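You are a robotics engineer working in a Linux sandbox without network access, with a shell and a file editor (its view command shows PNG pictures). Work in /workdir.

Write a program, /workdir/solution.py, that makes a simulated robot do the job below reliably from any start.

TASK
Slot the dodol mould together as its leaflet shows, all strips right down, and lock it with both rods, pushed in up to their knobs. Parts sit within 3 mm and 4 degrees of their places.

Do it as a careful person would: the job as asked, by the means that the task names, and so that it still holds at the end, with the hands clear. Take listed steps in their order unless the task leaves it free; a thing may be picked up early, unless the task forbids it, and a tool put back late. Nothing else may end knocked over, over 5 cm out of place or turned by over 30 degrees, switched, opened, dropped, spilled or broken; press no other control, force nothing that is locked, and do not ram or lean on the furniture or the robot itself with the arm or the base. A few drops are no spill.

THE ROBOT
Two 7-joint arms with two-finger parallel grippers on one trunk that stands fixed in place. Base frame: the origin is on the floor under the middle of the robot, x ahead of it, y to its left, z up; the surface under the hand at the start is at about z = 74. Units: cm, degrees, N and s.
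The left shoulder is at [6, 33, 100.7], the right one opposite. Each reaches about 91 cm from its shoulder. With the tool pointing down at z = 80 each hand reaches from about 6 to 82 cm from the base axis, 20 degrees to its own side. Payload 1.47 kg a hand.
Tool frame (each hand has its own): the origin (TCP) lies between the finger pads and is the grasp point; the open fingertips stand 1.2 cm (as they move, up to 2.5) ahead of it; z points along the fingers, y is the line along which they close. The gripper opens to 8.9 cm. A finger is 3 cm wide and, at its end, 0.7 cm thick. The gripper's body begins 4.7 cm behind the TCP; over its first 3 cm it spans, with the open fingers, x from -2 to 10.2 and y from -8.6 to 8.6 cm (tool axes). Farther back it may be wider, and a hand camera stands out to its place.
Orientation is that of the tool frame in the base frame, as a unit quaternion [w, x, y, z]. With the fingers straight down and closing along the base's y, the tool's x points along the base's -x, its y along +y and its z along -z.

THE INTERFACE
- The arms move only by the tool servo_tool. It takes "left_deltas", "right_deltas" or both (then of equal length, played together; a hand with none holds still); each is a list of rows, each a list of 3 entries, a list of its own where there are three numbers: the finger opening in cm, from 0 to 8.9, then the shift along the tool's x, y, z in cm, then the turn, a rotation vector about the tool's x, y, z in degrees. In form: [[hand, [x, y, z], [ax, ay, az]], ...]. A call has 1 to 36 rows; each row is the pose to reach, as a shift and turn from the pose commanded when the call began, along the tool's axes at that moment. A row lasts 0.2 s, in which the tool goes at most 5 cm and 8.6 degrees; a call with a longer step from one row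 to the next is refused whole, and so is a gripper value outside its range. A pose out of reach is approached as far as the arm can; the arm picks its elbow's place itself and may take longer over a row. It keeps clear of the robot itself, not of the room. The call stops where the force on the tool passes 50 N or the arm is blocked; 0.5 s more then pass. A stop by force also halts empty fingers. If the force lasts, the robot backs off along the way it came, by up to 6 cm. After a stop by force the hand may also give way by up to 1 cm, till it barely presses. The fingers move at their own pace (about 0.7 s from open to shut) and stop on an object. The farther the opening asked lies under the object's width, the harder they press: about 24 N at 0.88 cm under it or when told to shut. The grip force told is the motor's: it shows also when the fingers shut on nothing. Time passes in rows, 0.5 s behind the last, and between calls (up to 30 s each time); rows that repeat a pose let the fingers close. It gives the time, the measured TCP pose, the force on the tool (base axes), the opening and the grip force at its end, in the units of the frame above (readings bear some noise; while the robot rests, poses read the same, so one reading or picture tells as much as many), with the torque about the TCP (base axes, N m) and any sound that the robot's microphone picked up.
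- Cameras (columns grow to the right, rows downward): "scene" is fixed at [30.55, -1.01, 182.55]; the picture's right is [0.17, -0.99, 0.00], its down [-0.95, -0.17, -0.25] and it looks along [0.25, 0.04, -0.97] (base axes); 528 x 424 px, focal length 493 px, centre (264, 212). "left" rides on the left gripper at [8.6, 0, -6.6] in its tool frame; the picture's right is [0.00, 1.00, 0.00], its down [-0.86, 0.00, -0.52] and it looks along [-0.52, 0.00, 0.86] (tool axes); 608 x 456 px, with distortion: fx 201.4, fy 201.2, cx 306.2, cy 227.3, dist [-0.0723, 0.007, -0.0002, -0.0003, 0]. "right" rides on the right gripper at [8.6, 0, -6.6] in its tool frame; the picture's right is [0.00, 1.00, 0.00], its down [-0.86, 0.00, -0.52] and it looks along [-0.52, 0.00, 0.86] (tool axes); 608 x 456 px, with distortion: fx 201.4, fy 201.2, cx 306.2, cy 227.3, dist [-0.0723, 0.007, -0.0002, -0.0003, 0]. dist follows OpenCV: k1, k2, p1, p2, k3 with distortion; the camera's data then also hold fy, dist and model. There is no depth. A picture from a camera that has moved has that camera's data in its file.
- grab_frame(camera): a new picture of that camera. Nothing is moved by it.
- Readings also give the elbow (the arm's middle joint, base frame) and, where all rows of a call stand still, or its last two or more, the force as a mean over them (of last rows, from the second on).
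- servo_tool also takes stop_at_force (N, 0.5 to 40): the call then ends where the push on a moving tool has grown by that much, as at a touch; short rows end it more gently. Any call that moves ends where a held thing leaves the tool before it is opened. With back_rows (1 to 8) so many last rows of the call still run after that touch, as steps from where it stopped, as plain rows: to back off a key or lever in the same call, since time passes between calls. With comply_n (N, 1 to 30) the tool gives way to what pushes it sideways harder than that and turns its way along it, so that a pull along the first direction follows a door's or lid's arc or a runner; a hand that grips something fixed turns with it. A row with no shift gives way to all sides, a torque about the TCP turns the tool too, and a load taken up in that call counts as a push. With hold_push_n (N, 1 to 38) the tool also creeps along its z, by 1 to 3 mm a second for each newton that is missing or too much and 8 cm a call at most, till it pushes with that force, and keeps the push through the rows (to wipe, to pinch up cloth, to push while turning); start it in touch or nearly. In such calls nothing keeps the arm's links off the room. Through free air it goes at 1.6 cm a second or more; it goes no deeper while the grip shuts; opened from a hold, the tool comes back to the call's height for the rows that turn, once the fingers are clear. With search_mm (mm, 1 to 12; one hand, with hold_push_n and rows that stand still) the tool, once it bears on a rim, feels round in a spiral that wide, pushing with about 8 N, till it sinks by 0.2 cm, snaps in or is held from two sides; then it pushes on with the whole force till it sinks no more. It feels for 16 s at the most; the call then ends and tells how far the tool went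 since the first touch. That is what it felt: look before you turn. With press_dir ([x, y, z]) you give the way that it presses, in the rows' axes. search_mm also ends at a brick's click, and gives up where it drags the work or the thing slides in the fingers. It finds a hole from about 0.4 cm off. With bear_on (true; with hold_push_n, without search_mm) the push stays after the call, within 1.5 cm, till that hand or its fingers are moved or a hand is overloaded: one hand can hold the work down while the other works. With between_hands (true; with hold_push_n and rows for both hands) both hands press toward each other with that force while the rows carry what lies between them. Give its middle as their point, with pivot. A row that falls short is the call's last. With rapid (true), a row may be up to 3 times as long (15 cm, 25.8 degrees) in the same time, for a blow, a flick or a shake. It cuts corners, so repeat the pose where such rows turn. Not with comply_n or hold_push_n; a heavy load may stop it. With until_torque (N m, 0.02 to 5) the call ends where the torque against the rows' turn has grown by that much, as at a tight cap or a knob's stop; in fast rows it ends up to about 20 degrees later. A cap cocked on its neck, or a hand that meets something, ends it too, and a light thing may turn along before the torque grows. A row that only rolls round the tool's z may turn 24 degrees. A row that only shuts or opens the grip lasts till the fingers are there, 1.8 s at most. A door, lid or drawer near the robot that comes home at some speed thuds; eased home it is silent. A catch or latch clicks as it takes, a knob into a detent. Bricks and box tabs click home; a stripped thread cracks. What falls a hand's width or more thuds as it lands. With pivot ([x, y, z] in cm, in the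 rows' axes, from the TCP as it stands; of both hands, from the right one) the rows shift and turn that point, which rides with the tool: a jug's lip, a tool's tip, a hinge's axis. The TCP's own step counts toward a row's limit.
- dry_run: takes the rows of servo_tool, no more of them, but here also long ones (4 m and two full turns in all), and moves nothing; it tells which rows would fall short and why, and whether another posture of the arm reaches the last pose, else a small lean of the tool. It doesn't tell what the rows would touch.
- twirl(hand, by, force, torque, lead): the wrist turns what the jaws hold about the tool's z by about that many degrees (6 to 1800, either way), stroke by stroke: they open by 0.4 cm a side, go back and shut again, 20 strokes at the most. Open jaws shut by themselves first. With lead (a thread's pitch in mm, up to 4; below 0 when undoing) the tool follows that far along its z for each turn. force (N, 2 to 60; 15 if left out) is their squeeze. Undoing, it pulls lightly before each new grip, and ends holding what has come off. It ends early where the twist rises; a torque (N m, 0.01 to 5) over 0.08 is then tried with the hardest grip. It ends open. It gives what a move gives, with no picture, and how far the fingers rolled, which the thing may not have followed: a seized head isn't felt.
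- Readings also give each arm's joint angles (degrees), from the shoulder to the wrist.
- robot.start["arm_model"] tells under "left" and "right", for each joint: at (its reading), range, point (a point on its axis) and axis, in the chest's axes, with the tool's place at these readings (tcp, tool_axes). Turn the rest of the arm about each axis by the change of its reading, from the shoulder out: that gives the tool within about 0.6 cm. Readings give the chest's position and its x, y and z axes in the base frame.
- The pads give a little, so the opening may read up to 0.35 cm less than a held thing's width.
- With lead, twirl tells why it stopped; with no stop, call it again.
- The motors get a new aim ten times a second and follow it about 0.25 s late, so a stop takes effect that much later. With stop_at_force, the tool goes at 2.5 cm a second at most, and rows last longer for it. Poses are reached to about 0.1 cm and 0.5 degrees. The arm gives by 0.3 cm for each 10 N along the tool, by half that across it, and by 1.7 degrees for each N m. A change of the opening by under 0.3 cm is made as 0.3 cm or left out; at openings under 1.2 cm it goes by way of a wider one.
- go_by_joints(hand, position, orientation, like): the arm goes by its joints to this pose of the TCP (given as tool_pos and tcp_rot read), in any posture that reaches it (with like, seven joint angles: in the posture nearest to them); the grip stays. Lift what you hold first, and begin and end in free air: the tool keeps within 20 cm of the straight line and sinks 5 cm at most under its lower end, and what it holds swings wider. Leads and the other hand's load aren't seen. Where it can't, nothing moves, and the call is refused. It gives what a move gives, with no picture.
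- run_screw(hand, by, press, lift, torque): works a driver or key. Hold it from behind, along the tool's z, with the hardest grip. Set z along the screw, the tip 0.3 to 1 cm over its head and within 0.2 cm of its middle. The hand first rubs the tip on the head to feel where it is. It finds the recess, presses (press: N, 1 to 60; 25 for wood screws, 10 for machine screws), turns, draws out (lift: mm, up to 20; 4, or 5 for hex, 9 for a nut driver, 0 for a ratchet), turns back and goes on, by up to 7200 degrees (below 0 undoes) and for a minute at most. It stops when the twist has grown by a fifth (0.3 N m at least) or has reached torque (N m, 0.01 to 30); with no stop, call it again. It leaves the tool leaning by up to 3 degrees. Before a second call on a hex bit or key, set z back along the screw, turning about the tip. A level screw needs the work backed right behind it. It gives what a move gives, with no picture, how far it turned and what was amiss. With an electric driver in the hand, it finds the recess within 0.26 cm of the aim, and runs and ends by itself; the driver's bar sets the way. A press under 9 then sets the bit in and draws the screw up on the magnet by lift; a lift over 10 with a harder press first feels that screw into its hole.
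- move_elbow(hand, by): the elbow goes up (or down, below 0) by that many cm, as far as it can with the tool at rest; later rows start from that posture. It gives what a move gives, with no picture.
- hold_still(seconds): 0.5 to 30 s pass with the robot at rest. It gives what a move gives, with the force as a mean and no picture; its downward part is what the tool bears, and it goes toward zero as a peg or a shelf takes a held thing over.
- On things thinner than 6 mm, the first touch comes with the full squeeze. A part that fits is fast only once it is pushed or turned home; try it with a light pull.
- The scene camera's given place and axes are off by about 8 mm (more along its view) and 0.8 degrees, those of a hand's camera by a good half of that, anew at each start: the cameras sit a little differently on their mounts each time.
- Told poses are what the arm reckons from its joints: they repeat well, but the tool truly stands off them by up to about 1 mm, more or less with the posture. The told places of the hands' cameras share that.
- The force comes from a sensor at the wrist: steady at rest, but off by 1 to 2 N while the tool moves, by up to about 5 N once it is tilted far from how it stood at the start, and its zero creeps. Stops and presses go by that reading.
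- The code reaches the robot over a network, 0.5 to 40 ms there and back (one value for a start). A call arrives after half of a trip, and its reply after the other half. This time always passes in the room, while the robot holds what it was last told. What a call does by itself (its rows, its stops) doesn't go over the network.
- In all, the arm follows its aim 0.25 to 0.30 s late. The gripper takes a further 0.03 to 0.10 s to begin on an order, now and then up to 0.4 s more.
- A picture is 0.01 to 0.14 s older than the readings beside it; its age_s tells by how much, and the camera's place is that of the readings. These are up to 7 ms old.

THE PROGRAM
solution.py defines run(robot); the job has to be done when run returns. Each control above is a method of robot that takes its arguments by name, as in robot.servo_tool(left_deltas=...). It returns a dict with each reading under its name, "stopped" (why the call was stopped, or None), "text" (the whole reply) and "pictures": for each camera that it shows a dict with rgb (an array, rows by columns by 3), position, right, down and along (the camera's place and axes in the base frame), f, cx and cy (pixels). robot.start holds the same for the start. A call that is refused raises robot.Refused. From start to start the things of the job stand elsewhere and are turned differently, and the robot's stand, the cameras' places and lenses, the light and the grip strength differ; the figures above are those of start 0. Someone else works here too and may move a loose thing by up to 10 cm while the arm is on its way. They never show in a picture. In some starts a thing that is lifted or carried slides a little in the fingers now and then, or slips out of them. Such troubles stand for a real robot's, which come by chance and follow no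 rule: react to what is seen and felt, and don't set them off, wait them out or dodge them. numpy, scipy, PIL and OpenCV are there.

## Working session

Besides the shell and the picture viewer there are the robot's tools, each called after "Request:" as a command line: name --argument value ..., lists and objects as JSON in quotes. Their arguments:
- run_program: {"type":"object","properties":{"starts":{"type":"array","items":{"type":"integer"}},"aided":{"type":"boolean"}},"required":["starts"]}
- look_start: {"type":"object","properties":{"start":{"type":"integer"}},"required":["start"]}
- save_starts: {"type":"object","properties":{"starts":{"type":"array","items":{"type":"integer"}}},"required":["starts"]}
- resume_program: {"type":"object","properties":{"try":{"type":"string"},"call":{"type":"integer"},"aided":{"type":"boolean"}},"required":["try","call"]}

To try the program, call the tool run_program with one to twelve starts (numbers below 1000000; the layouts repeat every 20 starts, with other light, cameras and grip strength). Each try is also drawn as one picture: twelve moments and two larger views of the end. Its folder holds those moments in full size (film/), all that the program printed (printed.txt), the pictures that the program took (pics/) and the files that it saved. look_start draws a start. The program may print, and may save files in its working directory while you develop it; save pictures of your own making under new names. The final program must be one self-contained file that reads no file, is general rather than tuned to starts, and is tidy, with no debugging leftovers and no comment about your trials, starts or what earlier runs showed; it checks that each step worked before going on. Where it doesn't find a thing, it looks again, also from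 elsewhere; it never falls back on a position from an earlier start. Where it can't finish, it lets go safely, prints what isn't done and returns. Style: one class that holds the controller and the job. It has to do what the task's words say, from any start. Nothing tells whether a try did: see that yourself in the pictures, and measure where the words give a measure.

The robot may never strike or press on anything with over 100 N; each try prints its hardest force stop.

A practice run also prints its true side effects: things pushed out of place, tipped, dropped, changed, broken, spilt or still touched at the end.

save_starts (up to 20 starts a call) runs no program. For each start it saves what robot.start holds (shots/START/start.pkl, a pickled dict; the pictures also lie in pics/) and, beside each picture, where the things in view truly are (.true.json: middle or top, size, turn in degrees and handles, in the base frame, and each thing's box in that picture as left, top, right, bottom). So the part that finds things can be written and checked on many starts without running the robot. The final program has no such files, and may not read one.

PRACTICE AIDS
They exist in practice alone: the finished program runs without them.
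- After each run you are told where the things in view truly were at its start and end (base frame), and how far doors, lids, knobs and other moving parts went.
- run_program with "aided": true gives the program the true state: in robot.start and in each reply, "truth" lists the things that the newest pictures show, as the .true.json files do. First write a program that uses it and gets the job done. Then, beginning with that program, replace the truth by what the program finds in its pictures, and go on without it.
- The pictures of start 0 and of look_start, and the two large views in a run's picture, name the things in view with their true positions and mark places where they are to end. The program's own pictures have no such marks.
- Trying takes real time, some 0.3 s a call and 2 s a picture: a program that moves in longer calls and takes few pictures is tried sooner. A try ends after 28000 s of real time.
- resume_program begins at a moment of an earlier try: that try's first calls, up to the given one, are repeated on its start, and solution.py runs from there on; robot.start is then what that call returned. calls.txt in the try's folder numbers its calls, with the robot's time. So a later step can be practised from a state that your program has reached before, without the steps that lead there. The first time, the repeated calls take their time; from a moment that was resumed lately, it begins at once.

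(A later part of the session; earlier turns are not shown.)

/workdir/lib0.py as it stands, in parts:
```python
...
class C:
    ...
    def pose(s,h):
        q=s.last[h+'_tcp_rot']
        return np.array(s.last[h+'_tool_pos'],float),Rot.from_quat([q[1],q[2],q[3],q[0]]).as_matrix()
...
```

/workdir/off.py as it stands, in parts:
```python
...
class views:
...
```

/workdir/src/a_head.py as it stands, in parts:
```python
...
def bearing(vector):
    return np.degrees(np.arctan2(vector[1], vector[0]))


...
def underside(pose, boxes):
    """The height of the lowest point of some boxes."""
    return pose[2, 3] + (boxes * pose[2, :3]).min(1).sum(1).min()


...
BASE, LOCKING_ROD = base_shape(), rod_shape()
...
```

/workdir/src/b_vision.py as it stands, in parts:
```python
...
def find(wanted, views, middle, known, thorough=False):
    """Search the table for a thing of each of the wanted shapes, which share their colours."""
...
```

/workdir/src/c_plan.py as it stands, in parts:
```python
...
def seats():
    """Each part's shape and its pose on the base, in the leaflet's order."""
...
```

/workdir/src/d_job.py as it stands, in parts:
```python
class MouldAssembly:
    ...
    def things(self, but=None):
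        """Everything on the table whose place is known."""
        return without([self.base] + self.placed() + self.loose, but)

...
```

View /workdir/tmp/a.png

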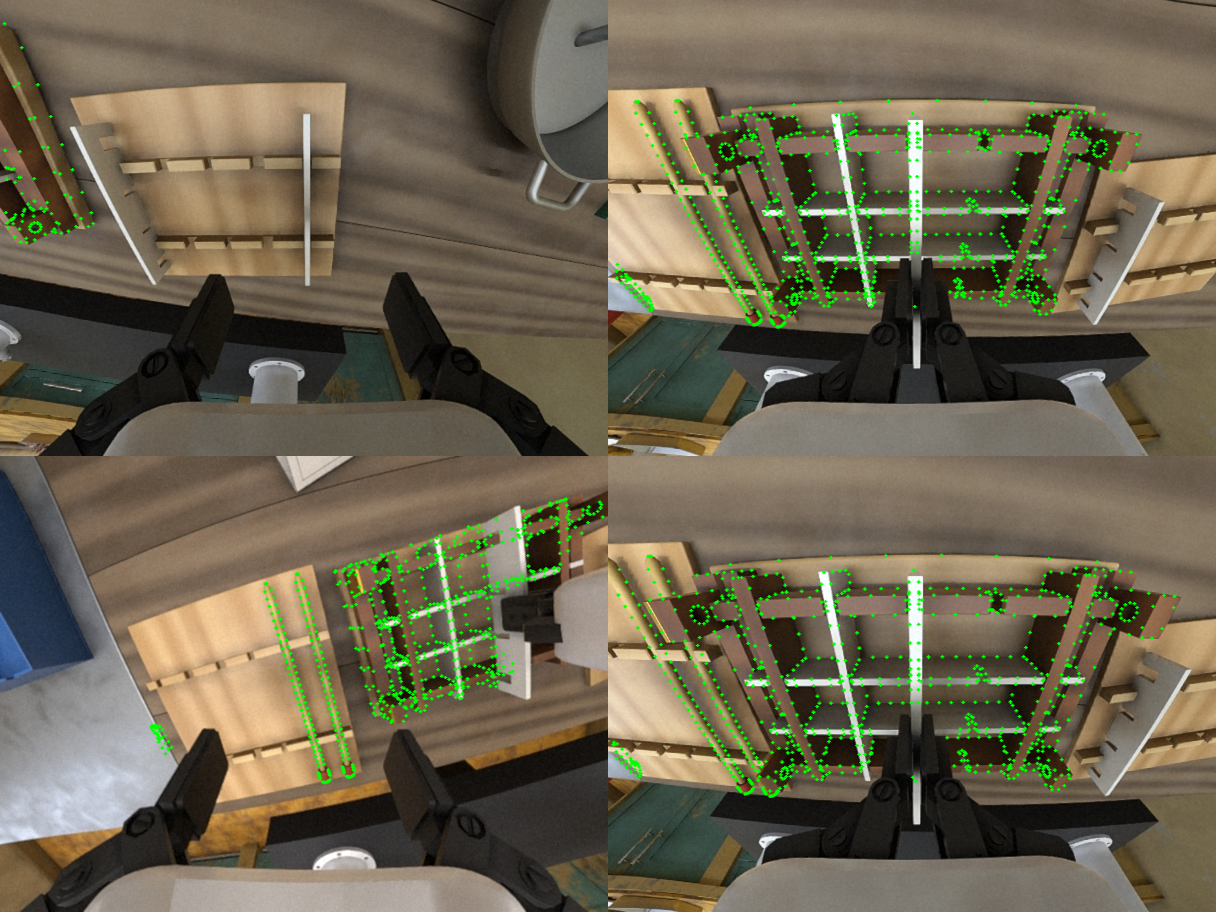

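```bash
cd /workdir && grep 'survey short div\|SETB' runs/030_start71/log.txt | awk '$1<743' | cut -c1-110 | tr -s ' ' | tail -9; t=$(grep 'survey short div' runs/030_start71/log.txt | awk '$1<743{t=$1}END{print t}'); cat > t31.py <<'E'
# t31.py RUN TIME colour [thorough]: redo a survey's search
from off import *
import off
V=views(sys.argv[1]);idx=[i for i,v in enumerate(V.L) if v['time']<=float(sys.argv[2])+.1];vs=[V[i] for i in idx[-8:]]
th=V[idx[-1]+1].things if idx[-1]+1<len(V) else V[idx[-1]].things;B=th[0].pose;col=sys.argv[3];thor=len(sys.argv)>4
seated=lambda t:any(s.shape is t.shape and np.abs(B@s.seat-t.pose).max()<.01 for s in seats())
known=[t for t in th if t.shape is BASE or seated(t) or t.shape.colour<col and t.shape.colour!=col]
wanted=[s.shape for s in seats() if s.shape.colour==col and not any(np.abs(B@s.seat-t.pose).max()<.01 for t in known)]
def dbg(tries):
    n=1 if col=='yellow' else 8 if thor else 4
    for k in range(0,len(tries),n):
        t=max(tries[k:k+n],key=lambda t:(t.sure,t.merit));print(t.shape.name,t.pose[:3,3],'%.0f'%bearing(t.pose[:,0]),'tilt %.0f'%np.degrees(np.arccos(t.pose[2,2])),t.count,'%.2f %.2f %.1f'%(t.share,t.coloured,t.merit),t.sure,'under %.1f'%underside(t.pose,t.shape.boxes))
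off.DEBUG=dbg;F=find(wanted,vs,V[8].things[0].pose[:3,3],known,thor);print([(f.shape.name,f.pose[:3,3].round(1)) for f in F])
E
python3 t31.py 030_start71 $t white 1
```

```text
277.5 survey short divider [ 46.85 -22.55 77.03] yaw 11.8 tilt 0 share 0.65 
439.5 SETBACK a short wall had to be drawn into the open
481.4 survey short divider [ 48.75 -31.66 77.07] yaw 11.7 tilt 0 share 0.69 BAD [ 0.25 -0.06 0.17] tilt 0
481.4 survey short divider [ 46.93 -22.66 77.02] yaw 11.6 tilt 0 share 0.62 BAD [ 0.23 -0.06 0.12] tilt 0
481.4 survey short divider [ 45.03 -13.67 76.98] yaw 11.6 tilt 1 share 0.62 
526.8 SETBACK a short wall slipped out of the fingers
573.4 survey short divider [ 48.7 -31.64 77.01] yaw 11.7 tilt 0 share 0.69 BAD [ 0.2 -0.04 0.11] tilt 0
573.4 survey short divider [ 46.89 -22.64 77. ] yaw 11.7 tilt 0 share 0.67 BAD [ 0.19 -0.04 0.1 ] tilt 0
573.4 survey short divider [35.61 55.41 72.88] yaw -179.7 tilt 57 share 0.41 BAD [-9.29 68.91 -4.02] tilt 0
short divider [ 46.89 -22.64  77.  ] 12 tilt 0 341 0.67 1.00 6.3 True under 75.3
short divider [ 45.   -13.65  76.98] 12 tilt 1 384 0.64 1.00 5.6 True under 75.3
short divider [ 48.7  -31.64  77.01] 12 tilt 0 296 0.69 1.00 6.6 True under 75.3
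short divider [37.01 73.42 76.6 ] 11 tilt 41 188 0.15 0.98 1.0 False under 73.5
short divider [17.18 37.2  81.1 ] 83 tilt 42 92 0.21 0.77 0.4 False under 79.4
short divider [34.55 55.34 72.8 ] -180 tilt 53 262 0.41 0.97 5.9 True under 71.6
[('short divider', array([ 48.7, -31.6,  77. ])), ('short divider', array([ 46.9, -22.6,  77. ])), ('short divider', array([34.6, 55.3, 72.8]))]
```

```bash
cd /workdir && cat build.sh && wc -l src/*.py && cat src/z_dev.py && cat src/a_head.py
```

```text
#!/bin/sh
cd /workdir
if [ "$1" = final ]; then cat src/[a-y]_*.py | grep -v '#DEV$' > solution.py; else cat src/*.py > solution.py; fi
python3 -m py_compile solution.py && wc -l solution.py
  380 src/a_head.py
  373 src/b_vision.py
  164 src/c_plan.py
  877 src/d_job.py
   70 src/z_dev.py
 1864 total


# ---- development hooks
import pickle, time
np.set_printoptions(precision=2, suppress=True, linewidth=200)
INJECT = 0
if INJECT: MOST_SETBACKS = 60
_LOG = open('log.txt', 'w'); _VIEWS = []; _JOB = []
NM = {'mould base': BASE, 'long mould wall': LONG_WALL, 'long divider': LONG_DIVIDER, 'short mould wall': SHORT_WALL,
      'short divider': SHORT_DIVIDER, 'locking rod': LOCKING_ROD}
def log(*a):
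    print('%5.1f' % (_JOB[0].reading['time_s'] if _JOB else 0), *a, file=_LOG, flush=True)
def DEBUG(*a): pass
def keep(job, view):
    p = dict(view.lens); p['rgb'] = cv2.imencode('.png', p['rgb'])[1]
    _VIEWS.append(dict(hand=view.hand, pic=p, hands=view.hands, mount=job.mount[view.hand], plate=job.plate.get(view.hand),
                       things=[(t.shape.name, t.pose) for t in job.things()] if job.base else [], time=job.reading['time_s'],
                       held={h: (l.shape.name, job.tool(h) @ l.place) for h, l in job.held.items() if l}, truth=job.robot.truth))
    log('  pic', len(_VIEWS) - 1, view.hand, 'call', job.robot.calls)
def report(job, tag, things):
    for t in things:
        c = [(np.linalg.norm(t.pose[:2, 3] - x['centre'][:2]), x) for x in job.robot.seen.values() if NM[x['name']] is t.shape]
        x = min(c, key=lambda a: a[0])[1] if c else None
        e = t.pose[:3, 3] - x['centre'] if x else np.zeros(3); tl = np.degrees(np.arccos(np.clip(t.pose[2, 2], -1, 1)))
        if t.shape.colour is None: e[2] = 0
        bad = x and (np.abs(e).max() > .17 or t.shape is not LOCKING_ROD and abs(tl - x['tilt']) > 3)
        log(' ', tag, t.shape.name, t.pose[:3, 3], 'yaw %.1f tilt %.0f' % (bearing(t.pose[:, 0]), tl), 'share %.2f' % getattr(t, 'share', 0), ('BAD %s tilt %s' % (e, x['tilt'])) if bad else '')
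class Spy:
    def __init__(self, robot): self.robot = robot; self.start = robot.start; self.Refused = robot.Refused; self.truth = None; self.seen = {}; self.calls = 0
    plan = {}; rng = np.random.default_rng()
    def inject(self, kw):
        job = _JOB[0]; key = next(iter(kw)); hand = key.split('_')[0]; load = job.held[hand]; rows = kw[key]
        if not load or len(kw) > 1 or all(job.held.values()) or np.abs(rows[-1][1]).max() < 1: return False
        n = sum(s.done for s in job.seats)
        if n not in self.plan: self.plan[n] = int(self.rng.uniform(3, 26)) if self.rng.random() < INJECT else 1e9
        r = self.plan[n]; self.plan[n] -= len(rows)
        if not 0 <= r < len(rows): return False
        self.plan[n] = 1e9; rows = [list(x) for x in (rows + [rows[-1]] * 9)[:r + 4]]; rows += [list(rows[-1]) for _ in range(5)]
        for x in rows[r:r + 4]: x[0] = load.gap + 1.5
        kw[key] = rows; log('INJECT', load.shape.name, (job.aim[hand] @ twist(np.r_[rows[r][1], rows[r][2]]) @ load.place)[:3, 3]); return True
    def __getattr__(self, name):
        def call(**kw):
            hit = INJECT and name == 'servo_tool' and self.inject(kw)
            r = getattr(self.robot, name)(**kw); self.calls += 1
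            if hit: r = dict(r, stopped='injected')
            if name == 'grab_frame' and 'truth' in r:
                self.truth = r['truth']; self.seen.update({tuple(t['centre']): t for t in r['truth'] if t['name'] in NM})
            return r
        return call
TEST_PRESS = 1; FAKE = 0; PREDONE = 0
class Dev(MouldAssembly):
    short = 2; fake = 2
    def find_base(s):
        super().find_base()
        for seat in s.seats[:PREDONE]: seat.pose = s.base.pose @ seat.seat; seat.done = seat is not s.seats[7]
    def feel(s, hand, goal, force):
        if TEST_PRESS and force == 5.5 and s.short and (inv(s.base.pose) @ goal @ s.held[hand].place)[1, 3] > ROD / 2 - KNOB - POST_OUTER:
            s.short -= 1; goal = shift(*-0.9 * s.base.pose[:3, 1]) @ goal; log('SHORTENED')
        return super().feel(hand, goal, force)
    def misfit(s, seat, views):
        off = super().misfit(seat, views)
        if TEST_PRESS and seat is s.seats[FAKE] and off is not None and s.fake and len(views) == 2:
            s.fake -= 1; off = off + [[0, 0, 0], [0, 0, 0.3]]; log('FAKED')
        return off
def run(robot):
    job = Dev(Spy(robot)); _JOB.append(job); t0 = time.process_time()
    try: job.run()
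    except Setback as e: log('SETBACK', e)
    finally:
        log('cpu %.0f' % (time.process_time() - t0)); pickle.dump(_VIEWS, open('views.pkl', 'wb'))
"""Slot the dodol mould together in the leaflet's order and lock it with both rods.

Lengths are in cm, angles in degrees, and poses are 4 x 4 matrices in the robot's base frame.
Things are found by their colour and then measured by fitting their edges in the hand cameras'
pictures. One hand carries a part while the other watches it from the side.
"""
from itertools import islice, product
from types import SimpleNamespace as Record

import cv2
import numpy as np
from scipy.ndimage import grey_dilation
from scipy.optimize import least_squares
from scipy.spatial.transform import Rotation

# The robot.
HANDS = ("left", "right")
OTHER = {"left": "right", "right": "left"}
SIDE = {"left": 1, "right": -1}
SHOULDER = {"left": np.array([6, 33, 100.7]), "right": np.array([6, -33, 100.7])}
UPPER_ARM, FOREARM, FOREARM_KINK, WRIST_OFFSET, WRIST_TO_TCP = 29.8, 35.1, 0.22, 7.6, 24.7
ARM_RADIUS, FULL_REACH = 6.5, 64.2
WIDE_OPEN, FINGERTIP, FINGER_HALF_WIDTH = 8.9, 2.5, 1.5
TABLE, SAFE_HEIGHT, UP = 74.0, 83.0, np.array([0, 0, 1.0])

# The mould, in the base's own frame: x across, y toward the capped posts, z up from the table.
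FLOOR, COMB_TOP, POST_TOP = 1.8, 3.6, 6.9
POST_INNER, POST_OUTER, CAP_OUTER, HOLE_HEIGHT = 11.92, 13.2, 13.5, 5.75
LONG_WALL_AT, LONG_DIVIDER_AT, SHORT_WALL_AT, SHORT_DIVIDER_AT = 7.02, 2.255, 9.27, 4.51
WALL, DIVIDER, STRIP_HEIGHT, LONG, SHORT = 1.0, 0.5, 3.4, 23.1, 17.4
SLOT_PLAY, NOTCH_DEPTH, CHAMFER = 0.07, 1.74, 0.15
ROD, ROD_RADIUS, KNOB, KNOB_RADIUS = 28.1, 0.385, 2.0, 0.75

# How high over the table a rack bears its parts.
RACK_BED = 1.2

# How much wider than a part the fingers stand to take it, to let it go and to pass it on.
TAKING, LEAVING, PASSING = 1.6, 0.8, 3.0

# How far short of its place a part may sit and still count as right home.
HOME = 0.14

# How far ahead the base may stand before its far seats get hard to reach.
FAR_OFF = 60

# How many setbacks in a row are borne, and how many in all.
PATIENCE, MOST_SETBACKS = 10, 40

# The share of its edge points that a thing must show to count as seen.
SURE = 0.36

# The base plate's shade against the table's, and the grid on which things are sought.
PLATE_OVER_TABLE = np.array([0.02, 0.1, 0.35])
GRID, LYING_HEIGHTS = 0.3, np.arange(0.5, 7.5, 0.8)

# What is raised where a step did not work out.
Setback = RuntimeError


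# ---------------------------------------------------------------- poses

def shift(x=0.0, y=0.0, z=0.0):
    pose = np.eye(4)
    pose[:3, 3] = x, y, z
    return pose


def twist(step):
    """The pose made of a shift and a rotation vector."""
    pose = shift(*step[:3])
    pose[:3, :3] = Rotation.from_rotvec(step[3:], degrees=True).as_matrix()
    return pose


def untwist(pose):
    return np.r_[pose[:3, 3], Rotation.from_matrix(pose[:3, :3]).as_rotvec(degrees=True)]


def turn(x=0.0, y=0.0, z=0.0):
    return twist(np.array([0, 0, 0, x, y, z], float))


def inv(pose):
    return np.linalg.inv(pose)


def carry(pose, points):
    return np.asarray(points) @ pose[:3, :3].T + pose[:3, 3]


def unit(vectors):
    return vectors / np.maximum(np.linalg.norm(vectors, axis=-1, keepdims=True), 1e-9)


def bearing(vector):
    return np.degrees(np.arctan2(vector[1], vector[0]))


def on_table(pose):
    return shift(*pose[:2, 3], TABLE) @ turn(z=bearing(pose[:, 0]))


def levelled(pose):
    """The nearest pose in which x is level and y or z stands upright."""
    roll = np.degrees(np.arctan2(pose[2, 1], pose[2, 2]))
    return shift(*pose[:3, 3]) @ turn(z=bearing(pose[:, 0])) @ turn(x=90 * round(roll / 90))


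def pointing(heading, lean):
    """A hand that points down, its camera toward `heading`, its wrist leaning back from there."""
    return turn(z=heading) @ turn(y=-lean) @ turn(x=180)


CAMERA = shift(8.6, 0, -6.6) @ turn(y=-31.2) @ turn(z=90)


def dot(a, b):
    return np.sum(a * b, axis=-1, keepdims=True)


def forearm_frame(wrist):
    """For a wrist's place from its shoulder, elbow up: the elbow, and the forearm's three axes."""
    reach, ahead = np.sqrt(dot(wrist, wrist)), unit(wrist * [1, 1, 0])
    fold = np.clip((FOREARM ** 2 + reach ** 2 - UPPER_ARM ** 2) / (2 * FOREARM * reach), -1, 1)
    rise = np.arcsin(wrist[..., 2:] / reach) - np.arccos(fold)
    along, beside = ahead * np.cos(rise - FOREARM_KINK) + UP * np.sin(rise - FOREARM_KINK), np.cross(UP, ahead)
    return wrist - FOREARM * (ahead * np.cos(rise) + UP * np.sin(rise)), along, beside, np.cross(beside, along)


def posture(hand, tools):
    """The arm, elbow up, for one or many poses of its hand: its reach and its wrist's angles."""
    axis = tools[..., :3, 2]
    flange = tools[..., :3, 3] - WRIST_TO_TCP * axis - SHOULDER[hand]
    along = unit(flange * [1, 1, 0])
    for _ in range(4):
        outward = unit(along - dot(along, axis) * axis)
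        wrist = flange - WRIST_OFFSET * outward
        elbow, along, beside, under = forearm_frame(wrist)
    bend, swing, roll = np.degrees([
        np.arccos(np.clip(dot(along, axis), -1, 1)), np.arctan2(dot(beside, axis), dot(under, axis)),
        np.arctan2(dot(outward, tools[..., :3, 1]), dot(outward, tools[..., :3, 0]))])[..., 0]
    return Record(reach=np.linalg.norm(wrist, axis=-1), bend=bend, swing=swing, roll=roll,
                  wrist=wrist + SHOULDER[hand], elbow=elbow + SHOULDER[hand])


def tool_pose(hand, wrist, bend, swing, roll):
    """The hand's pose for a posture of its arm."""
    _, along, beside, under = forearm_frame(wrist - SHOULDER[hand])
    pose = shift(*wrist)
    pose[:3, :3] = np.column_stack([-under, -beside, along])
    return pose @ turn(z=swing) @ turn(y=-bend) @ shift(WRIST_OFFSET, 0, WRIST_TO_TCP) @ turn(z=-roll)


def comfort(hand, tools):
    """Near 1 where the arm takes a pose with ease, falling to 0 at the limits that it keeps to."""
    arm = posture(hand, tools)
    return np.min([(FULL_REACH - arm.reach) / 7, (arm.reach - 22) / 5, (arm.bend - 8) / 30,
                   (100 - np.abs(arm.swing)) / 35, (150 - np.abs(arm.roll)) / 40,
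                   np.ones_like(arm.reach)], axis=0) * (1 - np.abs(arm.roll) / 600)


# ---------------------------------------------------------------- shapes

def span(*ranges):
    """A box, as its lowest and its highest corner."""
    return np.sort(np.array(ranges, float), axis=1).T


def corners(boxes):
    return np.array([corner for box in boxes for corner in product(*np.transpose(box))])


def hull(boxes):
    return np.array([[boxes[:, 0].min(0), boxes[:, 1].max(0)]])


def underside(pose, boxes):
    """The height of the lowest point of some boxes."""
    return pose[2, 3] + (boxes * pose[2, :3]).min(1).sum(1).min()


def slab(height):
    """All that lies under a height, as a pose and boxes."""
    return np.eye(4), np.array([span((0, 150), (-150, 150), (0, height))])


def extruded(profile, ends, axis=1):
    """The edges of a profile that is drawn out along x or y."""
    def point(across, height, end):
        return (end, across, height) if axis == 0 else (across, end, height)
    edges = []
    for here, there in zip(profile, profile[1:] + profile[:1]):
        edges += [(point(*here, end), point(*there, end)) for end in ends]
        edges.append([point(*here, end) for end in ends])
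    return edges


def box_edges(box):
    (x0, y0, z0), (x1, y1, z1) = box
    return extruded([(x0, z0), (x1, z0), (x1, z1), (x0, z1)], (y0, y1))


def comb(length, slots, bottom, floor, top, thickness):
    """The outline and the teeth of a bar with chamfered slots, given as (place, width)."""
    outline, teeth, start = [(-length / 2, bottom), (-length / 2, top)], [], -length / 2
    for place, width in sorted(slots):
        low, high = place - (width + SLOT_PLAY) / 2, place + (width + SLOT_PLAY) / 2
        outline += [(low - CHAMFER, top), (low, top - CHAMFER), (low, floor),
                    (high, floor), (high, top - CHAMFER), (high + CHAMFER, top)]
        teeth.append(span((start, low), thickness, (floor, top)))
        start = high
    teeth.append(span((start, length / 2), thickness, (floor, top)))
    return outline + [(length / 2, top), (length / 2, bottom)], teeth


def make_shape(name, edges, boxes, pattern, heights, colour=None, density=0, **more):
    """A thing's solid boxes, with points spread along its edges.

    Its pattern tells how it looks from above: for each colour, weighted patches (weight, x range,
    y range) that should or should not show it. They are sought at the heights given.
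    """
    points, tangents = [], []
    for start, end in np.array(edges, float).reshape(-1, 2, 3):
        length = np.linalg.norm(end - start)
        if length > 0.25:
            count = int(max(1.6 * np.sqrt(length), density * length) + 0.5)
            points += [start + (end - start) * (k + 0.5) / count for k in range(count)]
            tangents += [(end - start) / length] * count
    return Record(name=name, points=np.array(points), tangents=np.array(tangents),
                  boxes=np.array(boxes), pattern=pattern, heights=heights, colour=colour, **more)


LONG_SLOTS = [(side * place, width) for side in (-1, 1)
              for place, width in ((LONG_WALL_AT, WALL), (LONG_DIVIDER_AT, DIVIDER))]
SHORT_SLOTS = [(0, DIVIDER)] + [(side * place, width) for side in (-1, 1) for place, width
                                in ((SHORT_WALL_AT, WALL), (SHORT_DIVIDER_AT, DIVIDER))]


def skin(boxes):
    """Points spread over the faces of some boxes, with their normals and the areas they stand for."""
    points, normals, areas = [], [], []
    for (low, high), normal in product(boxes, np.vstack([np.eye(3), -np.eye(3)])):
        size = np.where(normal == 0, high - low, 1)
        counts = np.maximum(np.round(size / [0.4, 1, 0.8]) * (normal == 0), 1).astype(int)
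        for cell in np.ndindex(*counts):
            share = np.where(normal == 0, np.add(cell, 0.5) / counts, normal > 0)
            points.append(low + (high - low) * share + 0.02 * normal)
            normals.append(normal)
            areas.append(np.prod(size / counts))
    return np.array(points), np.array(normals), np.array(areas)


def strip_shape(name, length, width):
    """x runs along a strip and z is up: long ones are notched on top, short ones below."""
    half, faces = STRIP_HEIGHT / 2, (-width / 2, width / 2)
    slots, up = (SHORT_SLOTS, 1) if length == LONG else (LONG_SLOTS, -1)
    outline, teeth = comb(length, slots, -half, half - NOTCH_DEPTH, half, faces)
    boxes = np.sort(np.multiply(teeth + [span((-length / 2, length / 2), faces, (-half, half - NOTCH_DEPTH))],
                                [1, 1, up]), axis=1)
    colour, ends = "brown" if width == WALL else "white", (-length / 2, length / 2)
    patches = [(1, ends, faces), (-0.35, ends, (-2.8, -2)), (-0.35, ends, (2, 2.8)),
               (-0.2, (ends[0] - 2.5, ends[0] - 0.5), faces), (-0.2, (ends[1] + 0.5, ends[1] + 2.5), faces)]
    return make_shape(name, extruded([(x, up * z) for x, z in outline], faces), boxes, {colour: patches},
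                      LYING_HEIGHTS, colour, 0.9, length=length, width=width, skin=skin(boxes))


def base_shape():
    boxes = [span((-9.47, 9.47), (-14, 14), (0.35, FLOOR))]
    edges = box_edges(boxes[0])
    for end in (-1, 1):
        depth = (end * 10.51, end * 11.6)
        outline, teeth = comb(18.02, LONG_SLOTS, FLOOR, FLOOR, COMB_TOP, depth)
        bar = [(11.6, FLOOR), (13.42, FLOOR), (13.42, 3.81), (11.9, 3.81), (11.6, COMB_TOP)]
        edges += extruded(outline, depth) + extruded([(end * y, z) for y, z in bar], (-9, 9), 0)
        boxes += teeth + [span((-9, 9), (end * 11.6, end * 13.42), (FLOOR, COMB_TOP)),
                          span((-9, 9), (end * 11.9, end * 13.42), (FLOOR, 3.81))]
        for x in (-LONG_WALL_AT, LONG_WALL_AT):
            outer = CAP_OUTER if end > 0 else -POST_OUTER
            boxes.append(span((x - 1.09, x + 1.09), (end * POST_INNER, outer), (3.81, POST_TOP)))
            edges += box_edges(boxes[-1])
            rim = [(x + 0.51 * np.cos(a), HOLE_HEIGHT + 0.51 * np.sin(a))
                   for a in np.linspace(0, 2 * np.pi, 12)]
            for y in [POST_INNER] if end > 0 else [-POST_INNER, outer]:
                edges += [((a[0], y, a[1]), (b[0], y, b[1])) for a, b in zip(rim, rim[1:])]
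    bars = [(0.5, (-9, 9), (-13.4, -10.5)), (0.5, (-9, 9), (10.5, 13.4)), (-0.5, (-9, 9), (-9, 9))]
    return make_shape("base", edges, boxes, {"brown": bars, "tan": [(0.3, (-9, 9), (-9, 9))]}, [2.8])


def rod_shape():
    """x runs from the knob to the tip. A rod's outline depends on the view: see rod_outline."""
    boxes = [span((-ROD / 2, KNOB - ROD / 2), *[(-KNOB_RADIUS, KNOB_RADIUS)] * 2),
             span((KNOB - ROD / 2, ROD / 2), *[(-ROD_RADIUS, ROD_RADIUS)] * 2)]
    shaft, knob = boxes[1][:, 0], boxes[0][:, 0]
    pattern = {"yellow": [(0.7, shaft, (-0.3, 0.3)), (-0.3, shaft, (-1.6, -0.9)), (-0.3, shaft, (0.9, 1.6))],
               "red": [(0.8, knob, (-0.6, 0.6))]}
    return make_shape("rod", [], boxes, pattern, LYING_HEIGHTS, "yellow", length=ROD, width=2 * ROD_RADIUS,
                      skin=skin([span(shaft, (-0.15, 0.15), (-0.15, 0.15))]))


def rod_outline(eye):
    """Points and tangents of a rod's outline as it is seen from `eye`, in the rod's frame."""
    axis, toward = np.array([1.0, 0, 0]), unit(eye * [0, 1, 1])
    beside = np.cross(axis, toward)
    points, tangents = [], []
    for first, last, count, radius in ((KNOB + 0.8, ROD - 0.8, 30, ROD_RADIUS),
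                                       (0.5, KNOB - 0.4, 5, KNOB_RADIUS)):
        near = min(radius / np.hypot(*eye[1:]), 1.0)
        for x, side in product(np.linspace(first, last, count) - ROD / 2, (-1, 1)):
            points.append(x * axis + radius * (near * toward + side * np.sqrt(1 - near ** 2) * beside))
            tangents.append(axis)
    for x, outward in ((0.05 - ROD / 2, -1), (KNOB - 0.05 - ROD / 2, 1)):
        facing = (eye[0] - x) * outward > 0
        for angle in np.radians([-55, -40, -25, -10, 10, 25, 40, 55]):
            if not (facing and outward > 0):
                radial = np.cos(angle) * toward * (-1 if facing else 1) + np.sin(angle) * beside
                points.append(x * axis + (KNOB_RADIUS - 0.1) * radial)
                tangents.append(np.cross(axis, radial))
    points += [ROD / 2 * axis + aside * beside for aside in (-0.08, 0, 0.08)]
    return np.array(points), np.array(tangents + [beside] * 3)


def fingertip(gap):
    """How far the fingers' tips stand ahead of the tool's origin."""
    return np.interp(gap, [3.4, 5, 7, WIDE_OPEN], [FINGERTIP, 2.3, 1.9, 1.22])


def hand_boxes(gap):
    """The gripper with its camera, in the tool's frame. The fingers' tips come first."""
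    tip, wide = fingertip(gap), (-FINGER_HALF_WIDTH, FINGER_HALF_WIDTH)
    boxes = [span(wide, (side * gap / 2, side * (gap / 2 + thick)), (tip - near, tip - far))
             for thick, near, far in ((0.68, 0, 0.9), (1.25, 0.9, 3.9), (1.8, 3.9, 4.8),
                                      (3.2, 4.8, 5.6), (4.9, 5.6, 9)) for side in (-1, 1)]
    return np.array(boxes + [span((-2.8, 2.8), (-5.2, 5.2), (-4.1, -7)),
                             span((-6.5, 4), (-5.2, 5.2), (-7, -20)),
                             span((6.9, 10.3), (-1.7, 1.7), (-4.7, -10))])


def clearance(pose_a, boxes_a, pose_b, boxes_b):
    """For each box of the first set, the least gap to the second; below zero they overlap."""
    axes_a, axes_b = pose_a[:3, :3].T, pose_b[:3, :3].T
    crossed = np.cross(axes_a[:, None], axes_b[None]).reshape(9, 3)
    axes = np.vstack([axes_a, axes_b, unit(crossed[np.linalg.norm(crossed, axis=1) > 0.02])]).T
    middle_a, middle_b = (carry(pose, boxes.mean(1)) @ axes
                          for pose, boxes in ((pose_a, boxes_a), (pose_b, boxes_b)))
    half_a = (boxes_a[:, 1] - boxes_a[:, 0]) / 2 @ np.abs(axes_a @ axes)
    half_b = (boxes_b[:, 1] - boxes_b[:, 0]) / 2 @ np.abs(axes_b @ axes)
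    return (np.abs(middle_a[:, None] - middle_b) - half_a[:, None] - half_b).max(2).min(1)


def without(things, *some):
    return [thing for thing in things if not any(thing is one for one in some)]


def gap_to(things, pose, boxes):
    """The least gap from some boxes to some things."""
    return min([clearance(pose, boxes, thing.pose, thing.shape.boxes).min() for thing in things] + [np.inf])


def distance(points, pose, boxes):
    """The least distance from some points to some boxes."""
    points = carry(inv(pose), points)[:, None]
    return np.linalg.norm(points - np.clip(points, boxes[:, 0], boxes[:, 1]), axis=2).min()


def hidden(eye, points, pose, boxes, margin):
    """Which points lie behind the boxes, grown by a margin, as they are seen from `eye`."""
    local = inv(pose)
    points = carry(local, points).astype(np.float32)[:, None]
    ray = carry(local, eye).astype(np.float32) - points
    ray[np.abs(ray) < 1e-6] = 1e-6
    low, high = (boxes[:, 0] - margin - points) / ray, (boxes[:, 1] + margin - points) / ray
    enters, leaves = np.minimum(low, high).max(2), np.maximum(low, high).min(2)
    return ((enters < leaves) & (leaves > 0) & (enters < 1)).any(1)


TRUNK = span((-30, 19), (-45, 45), (0, 200))
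BASE, LOCKING_ROD = base_shape(), rod_shape()
LONG_WALL, LONG_DIVIDER = strip_shape("long wall", LONG, WALL), strip_shape("long divider", LONG, DIVIDER)
SHORT_WALL, SHORT_DIVIDER = strip_shape("short wall", SHORT, WALL), strip_shape("short divider", SHORT, DIVIDER)
PARTS = (LONG_WALL, LONG_DIVIDER, SHORT_WALL, SHORT_DIVIDER, LOCKING_ROD)
```

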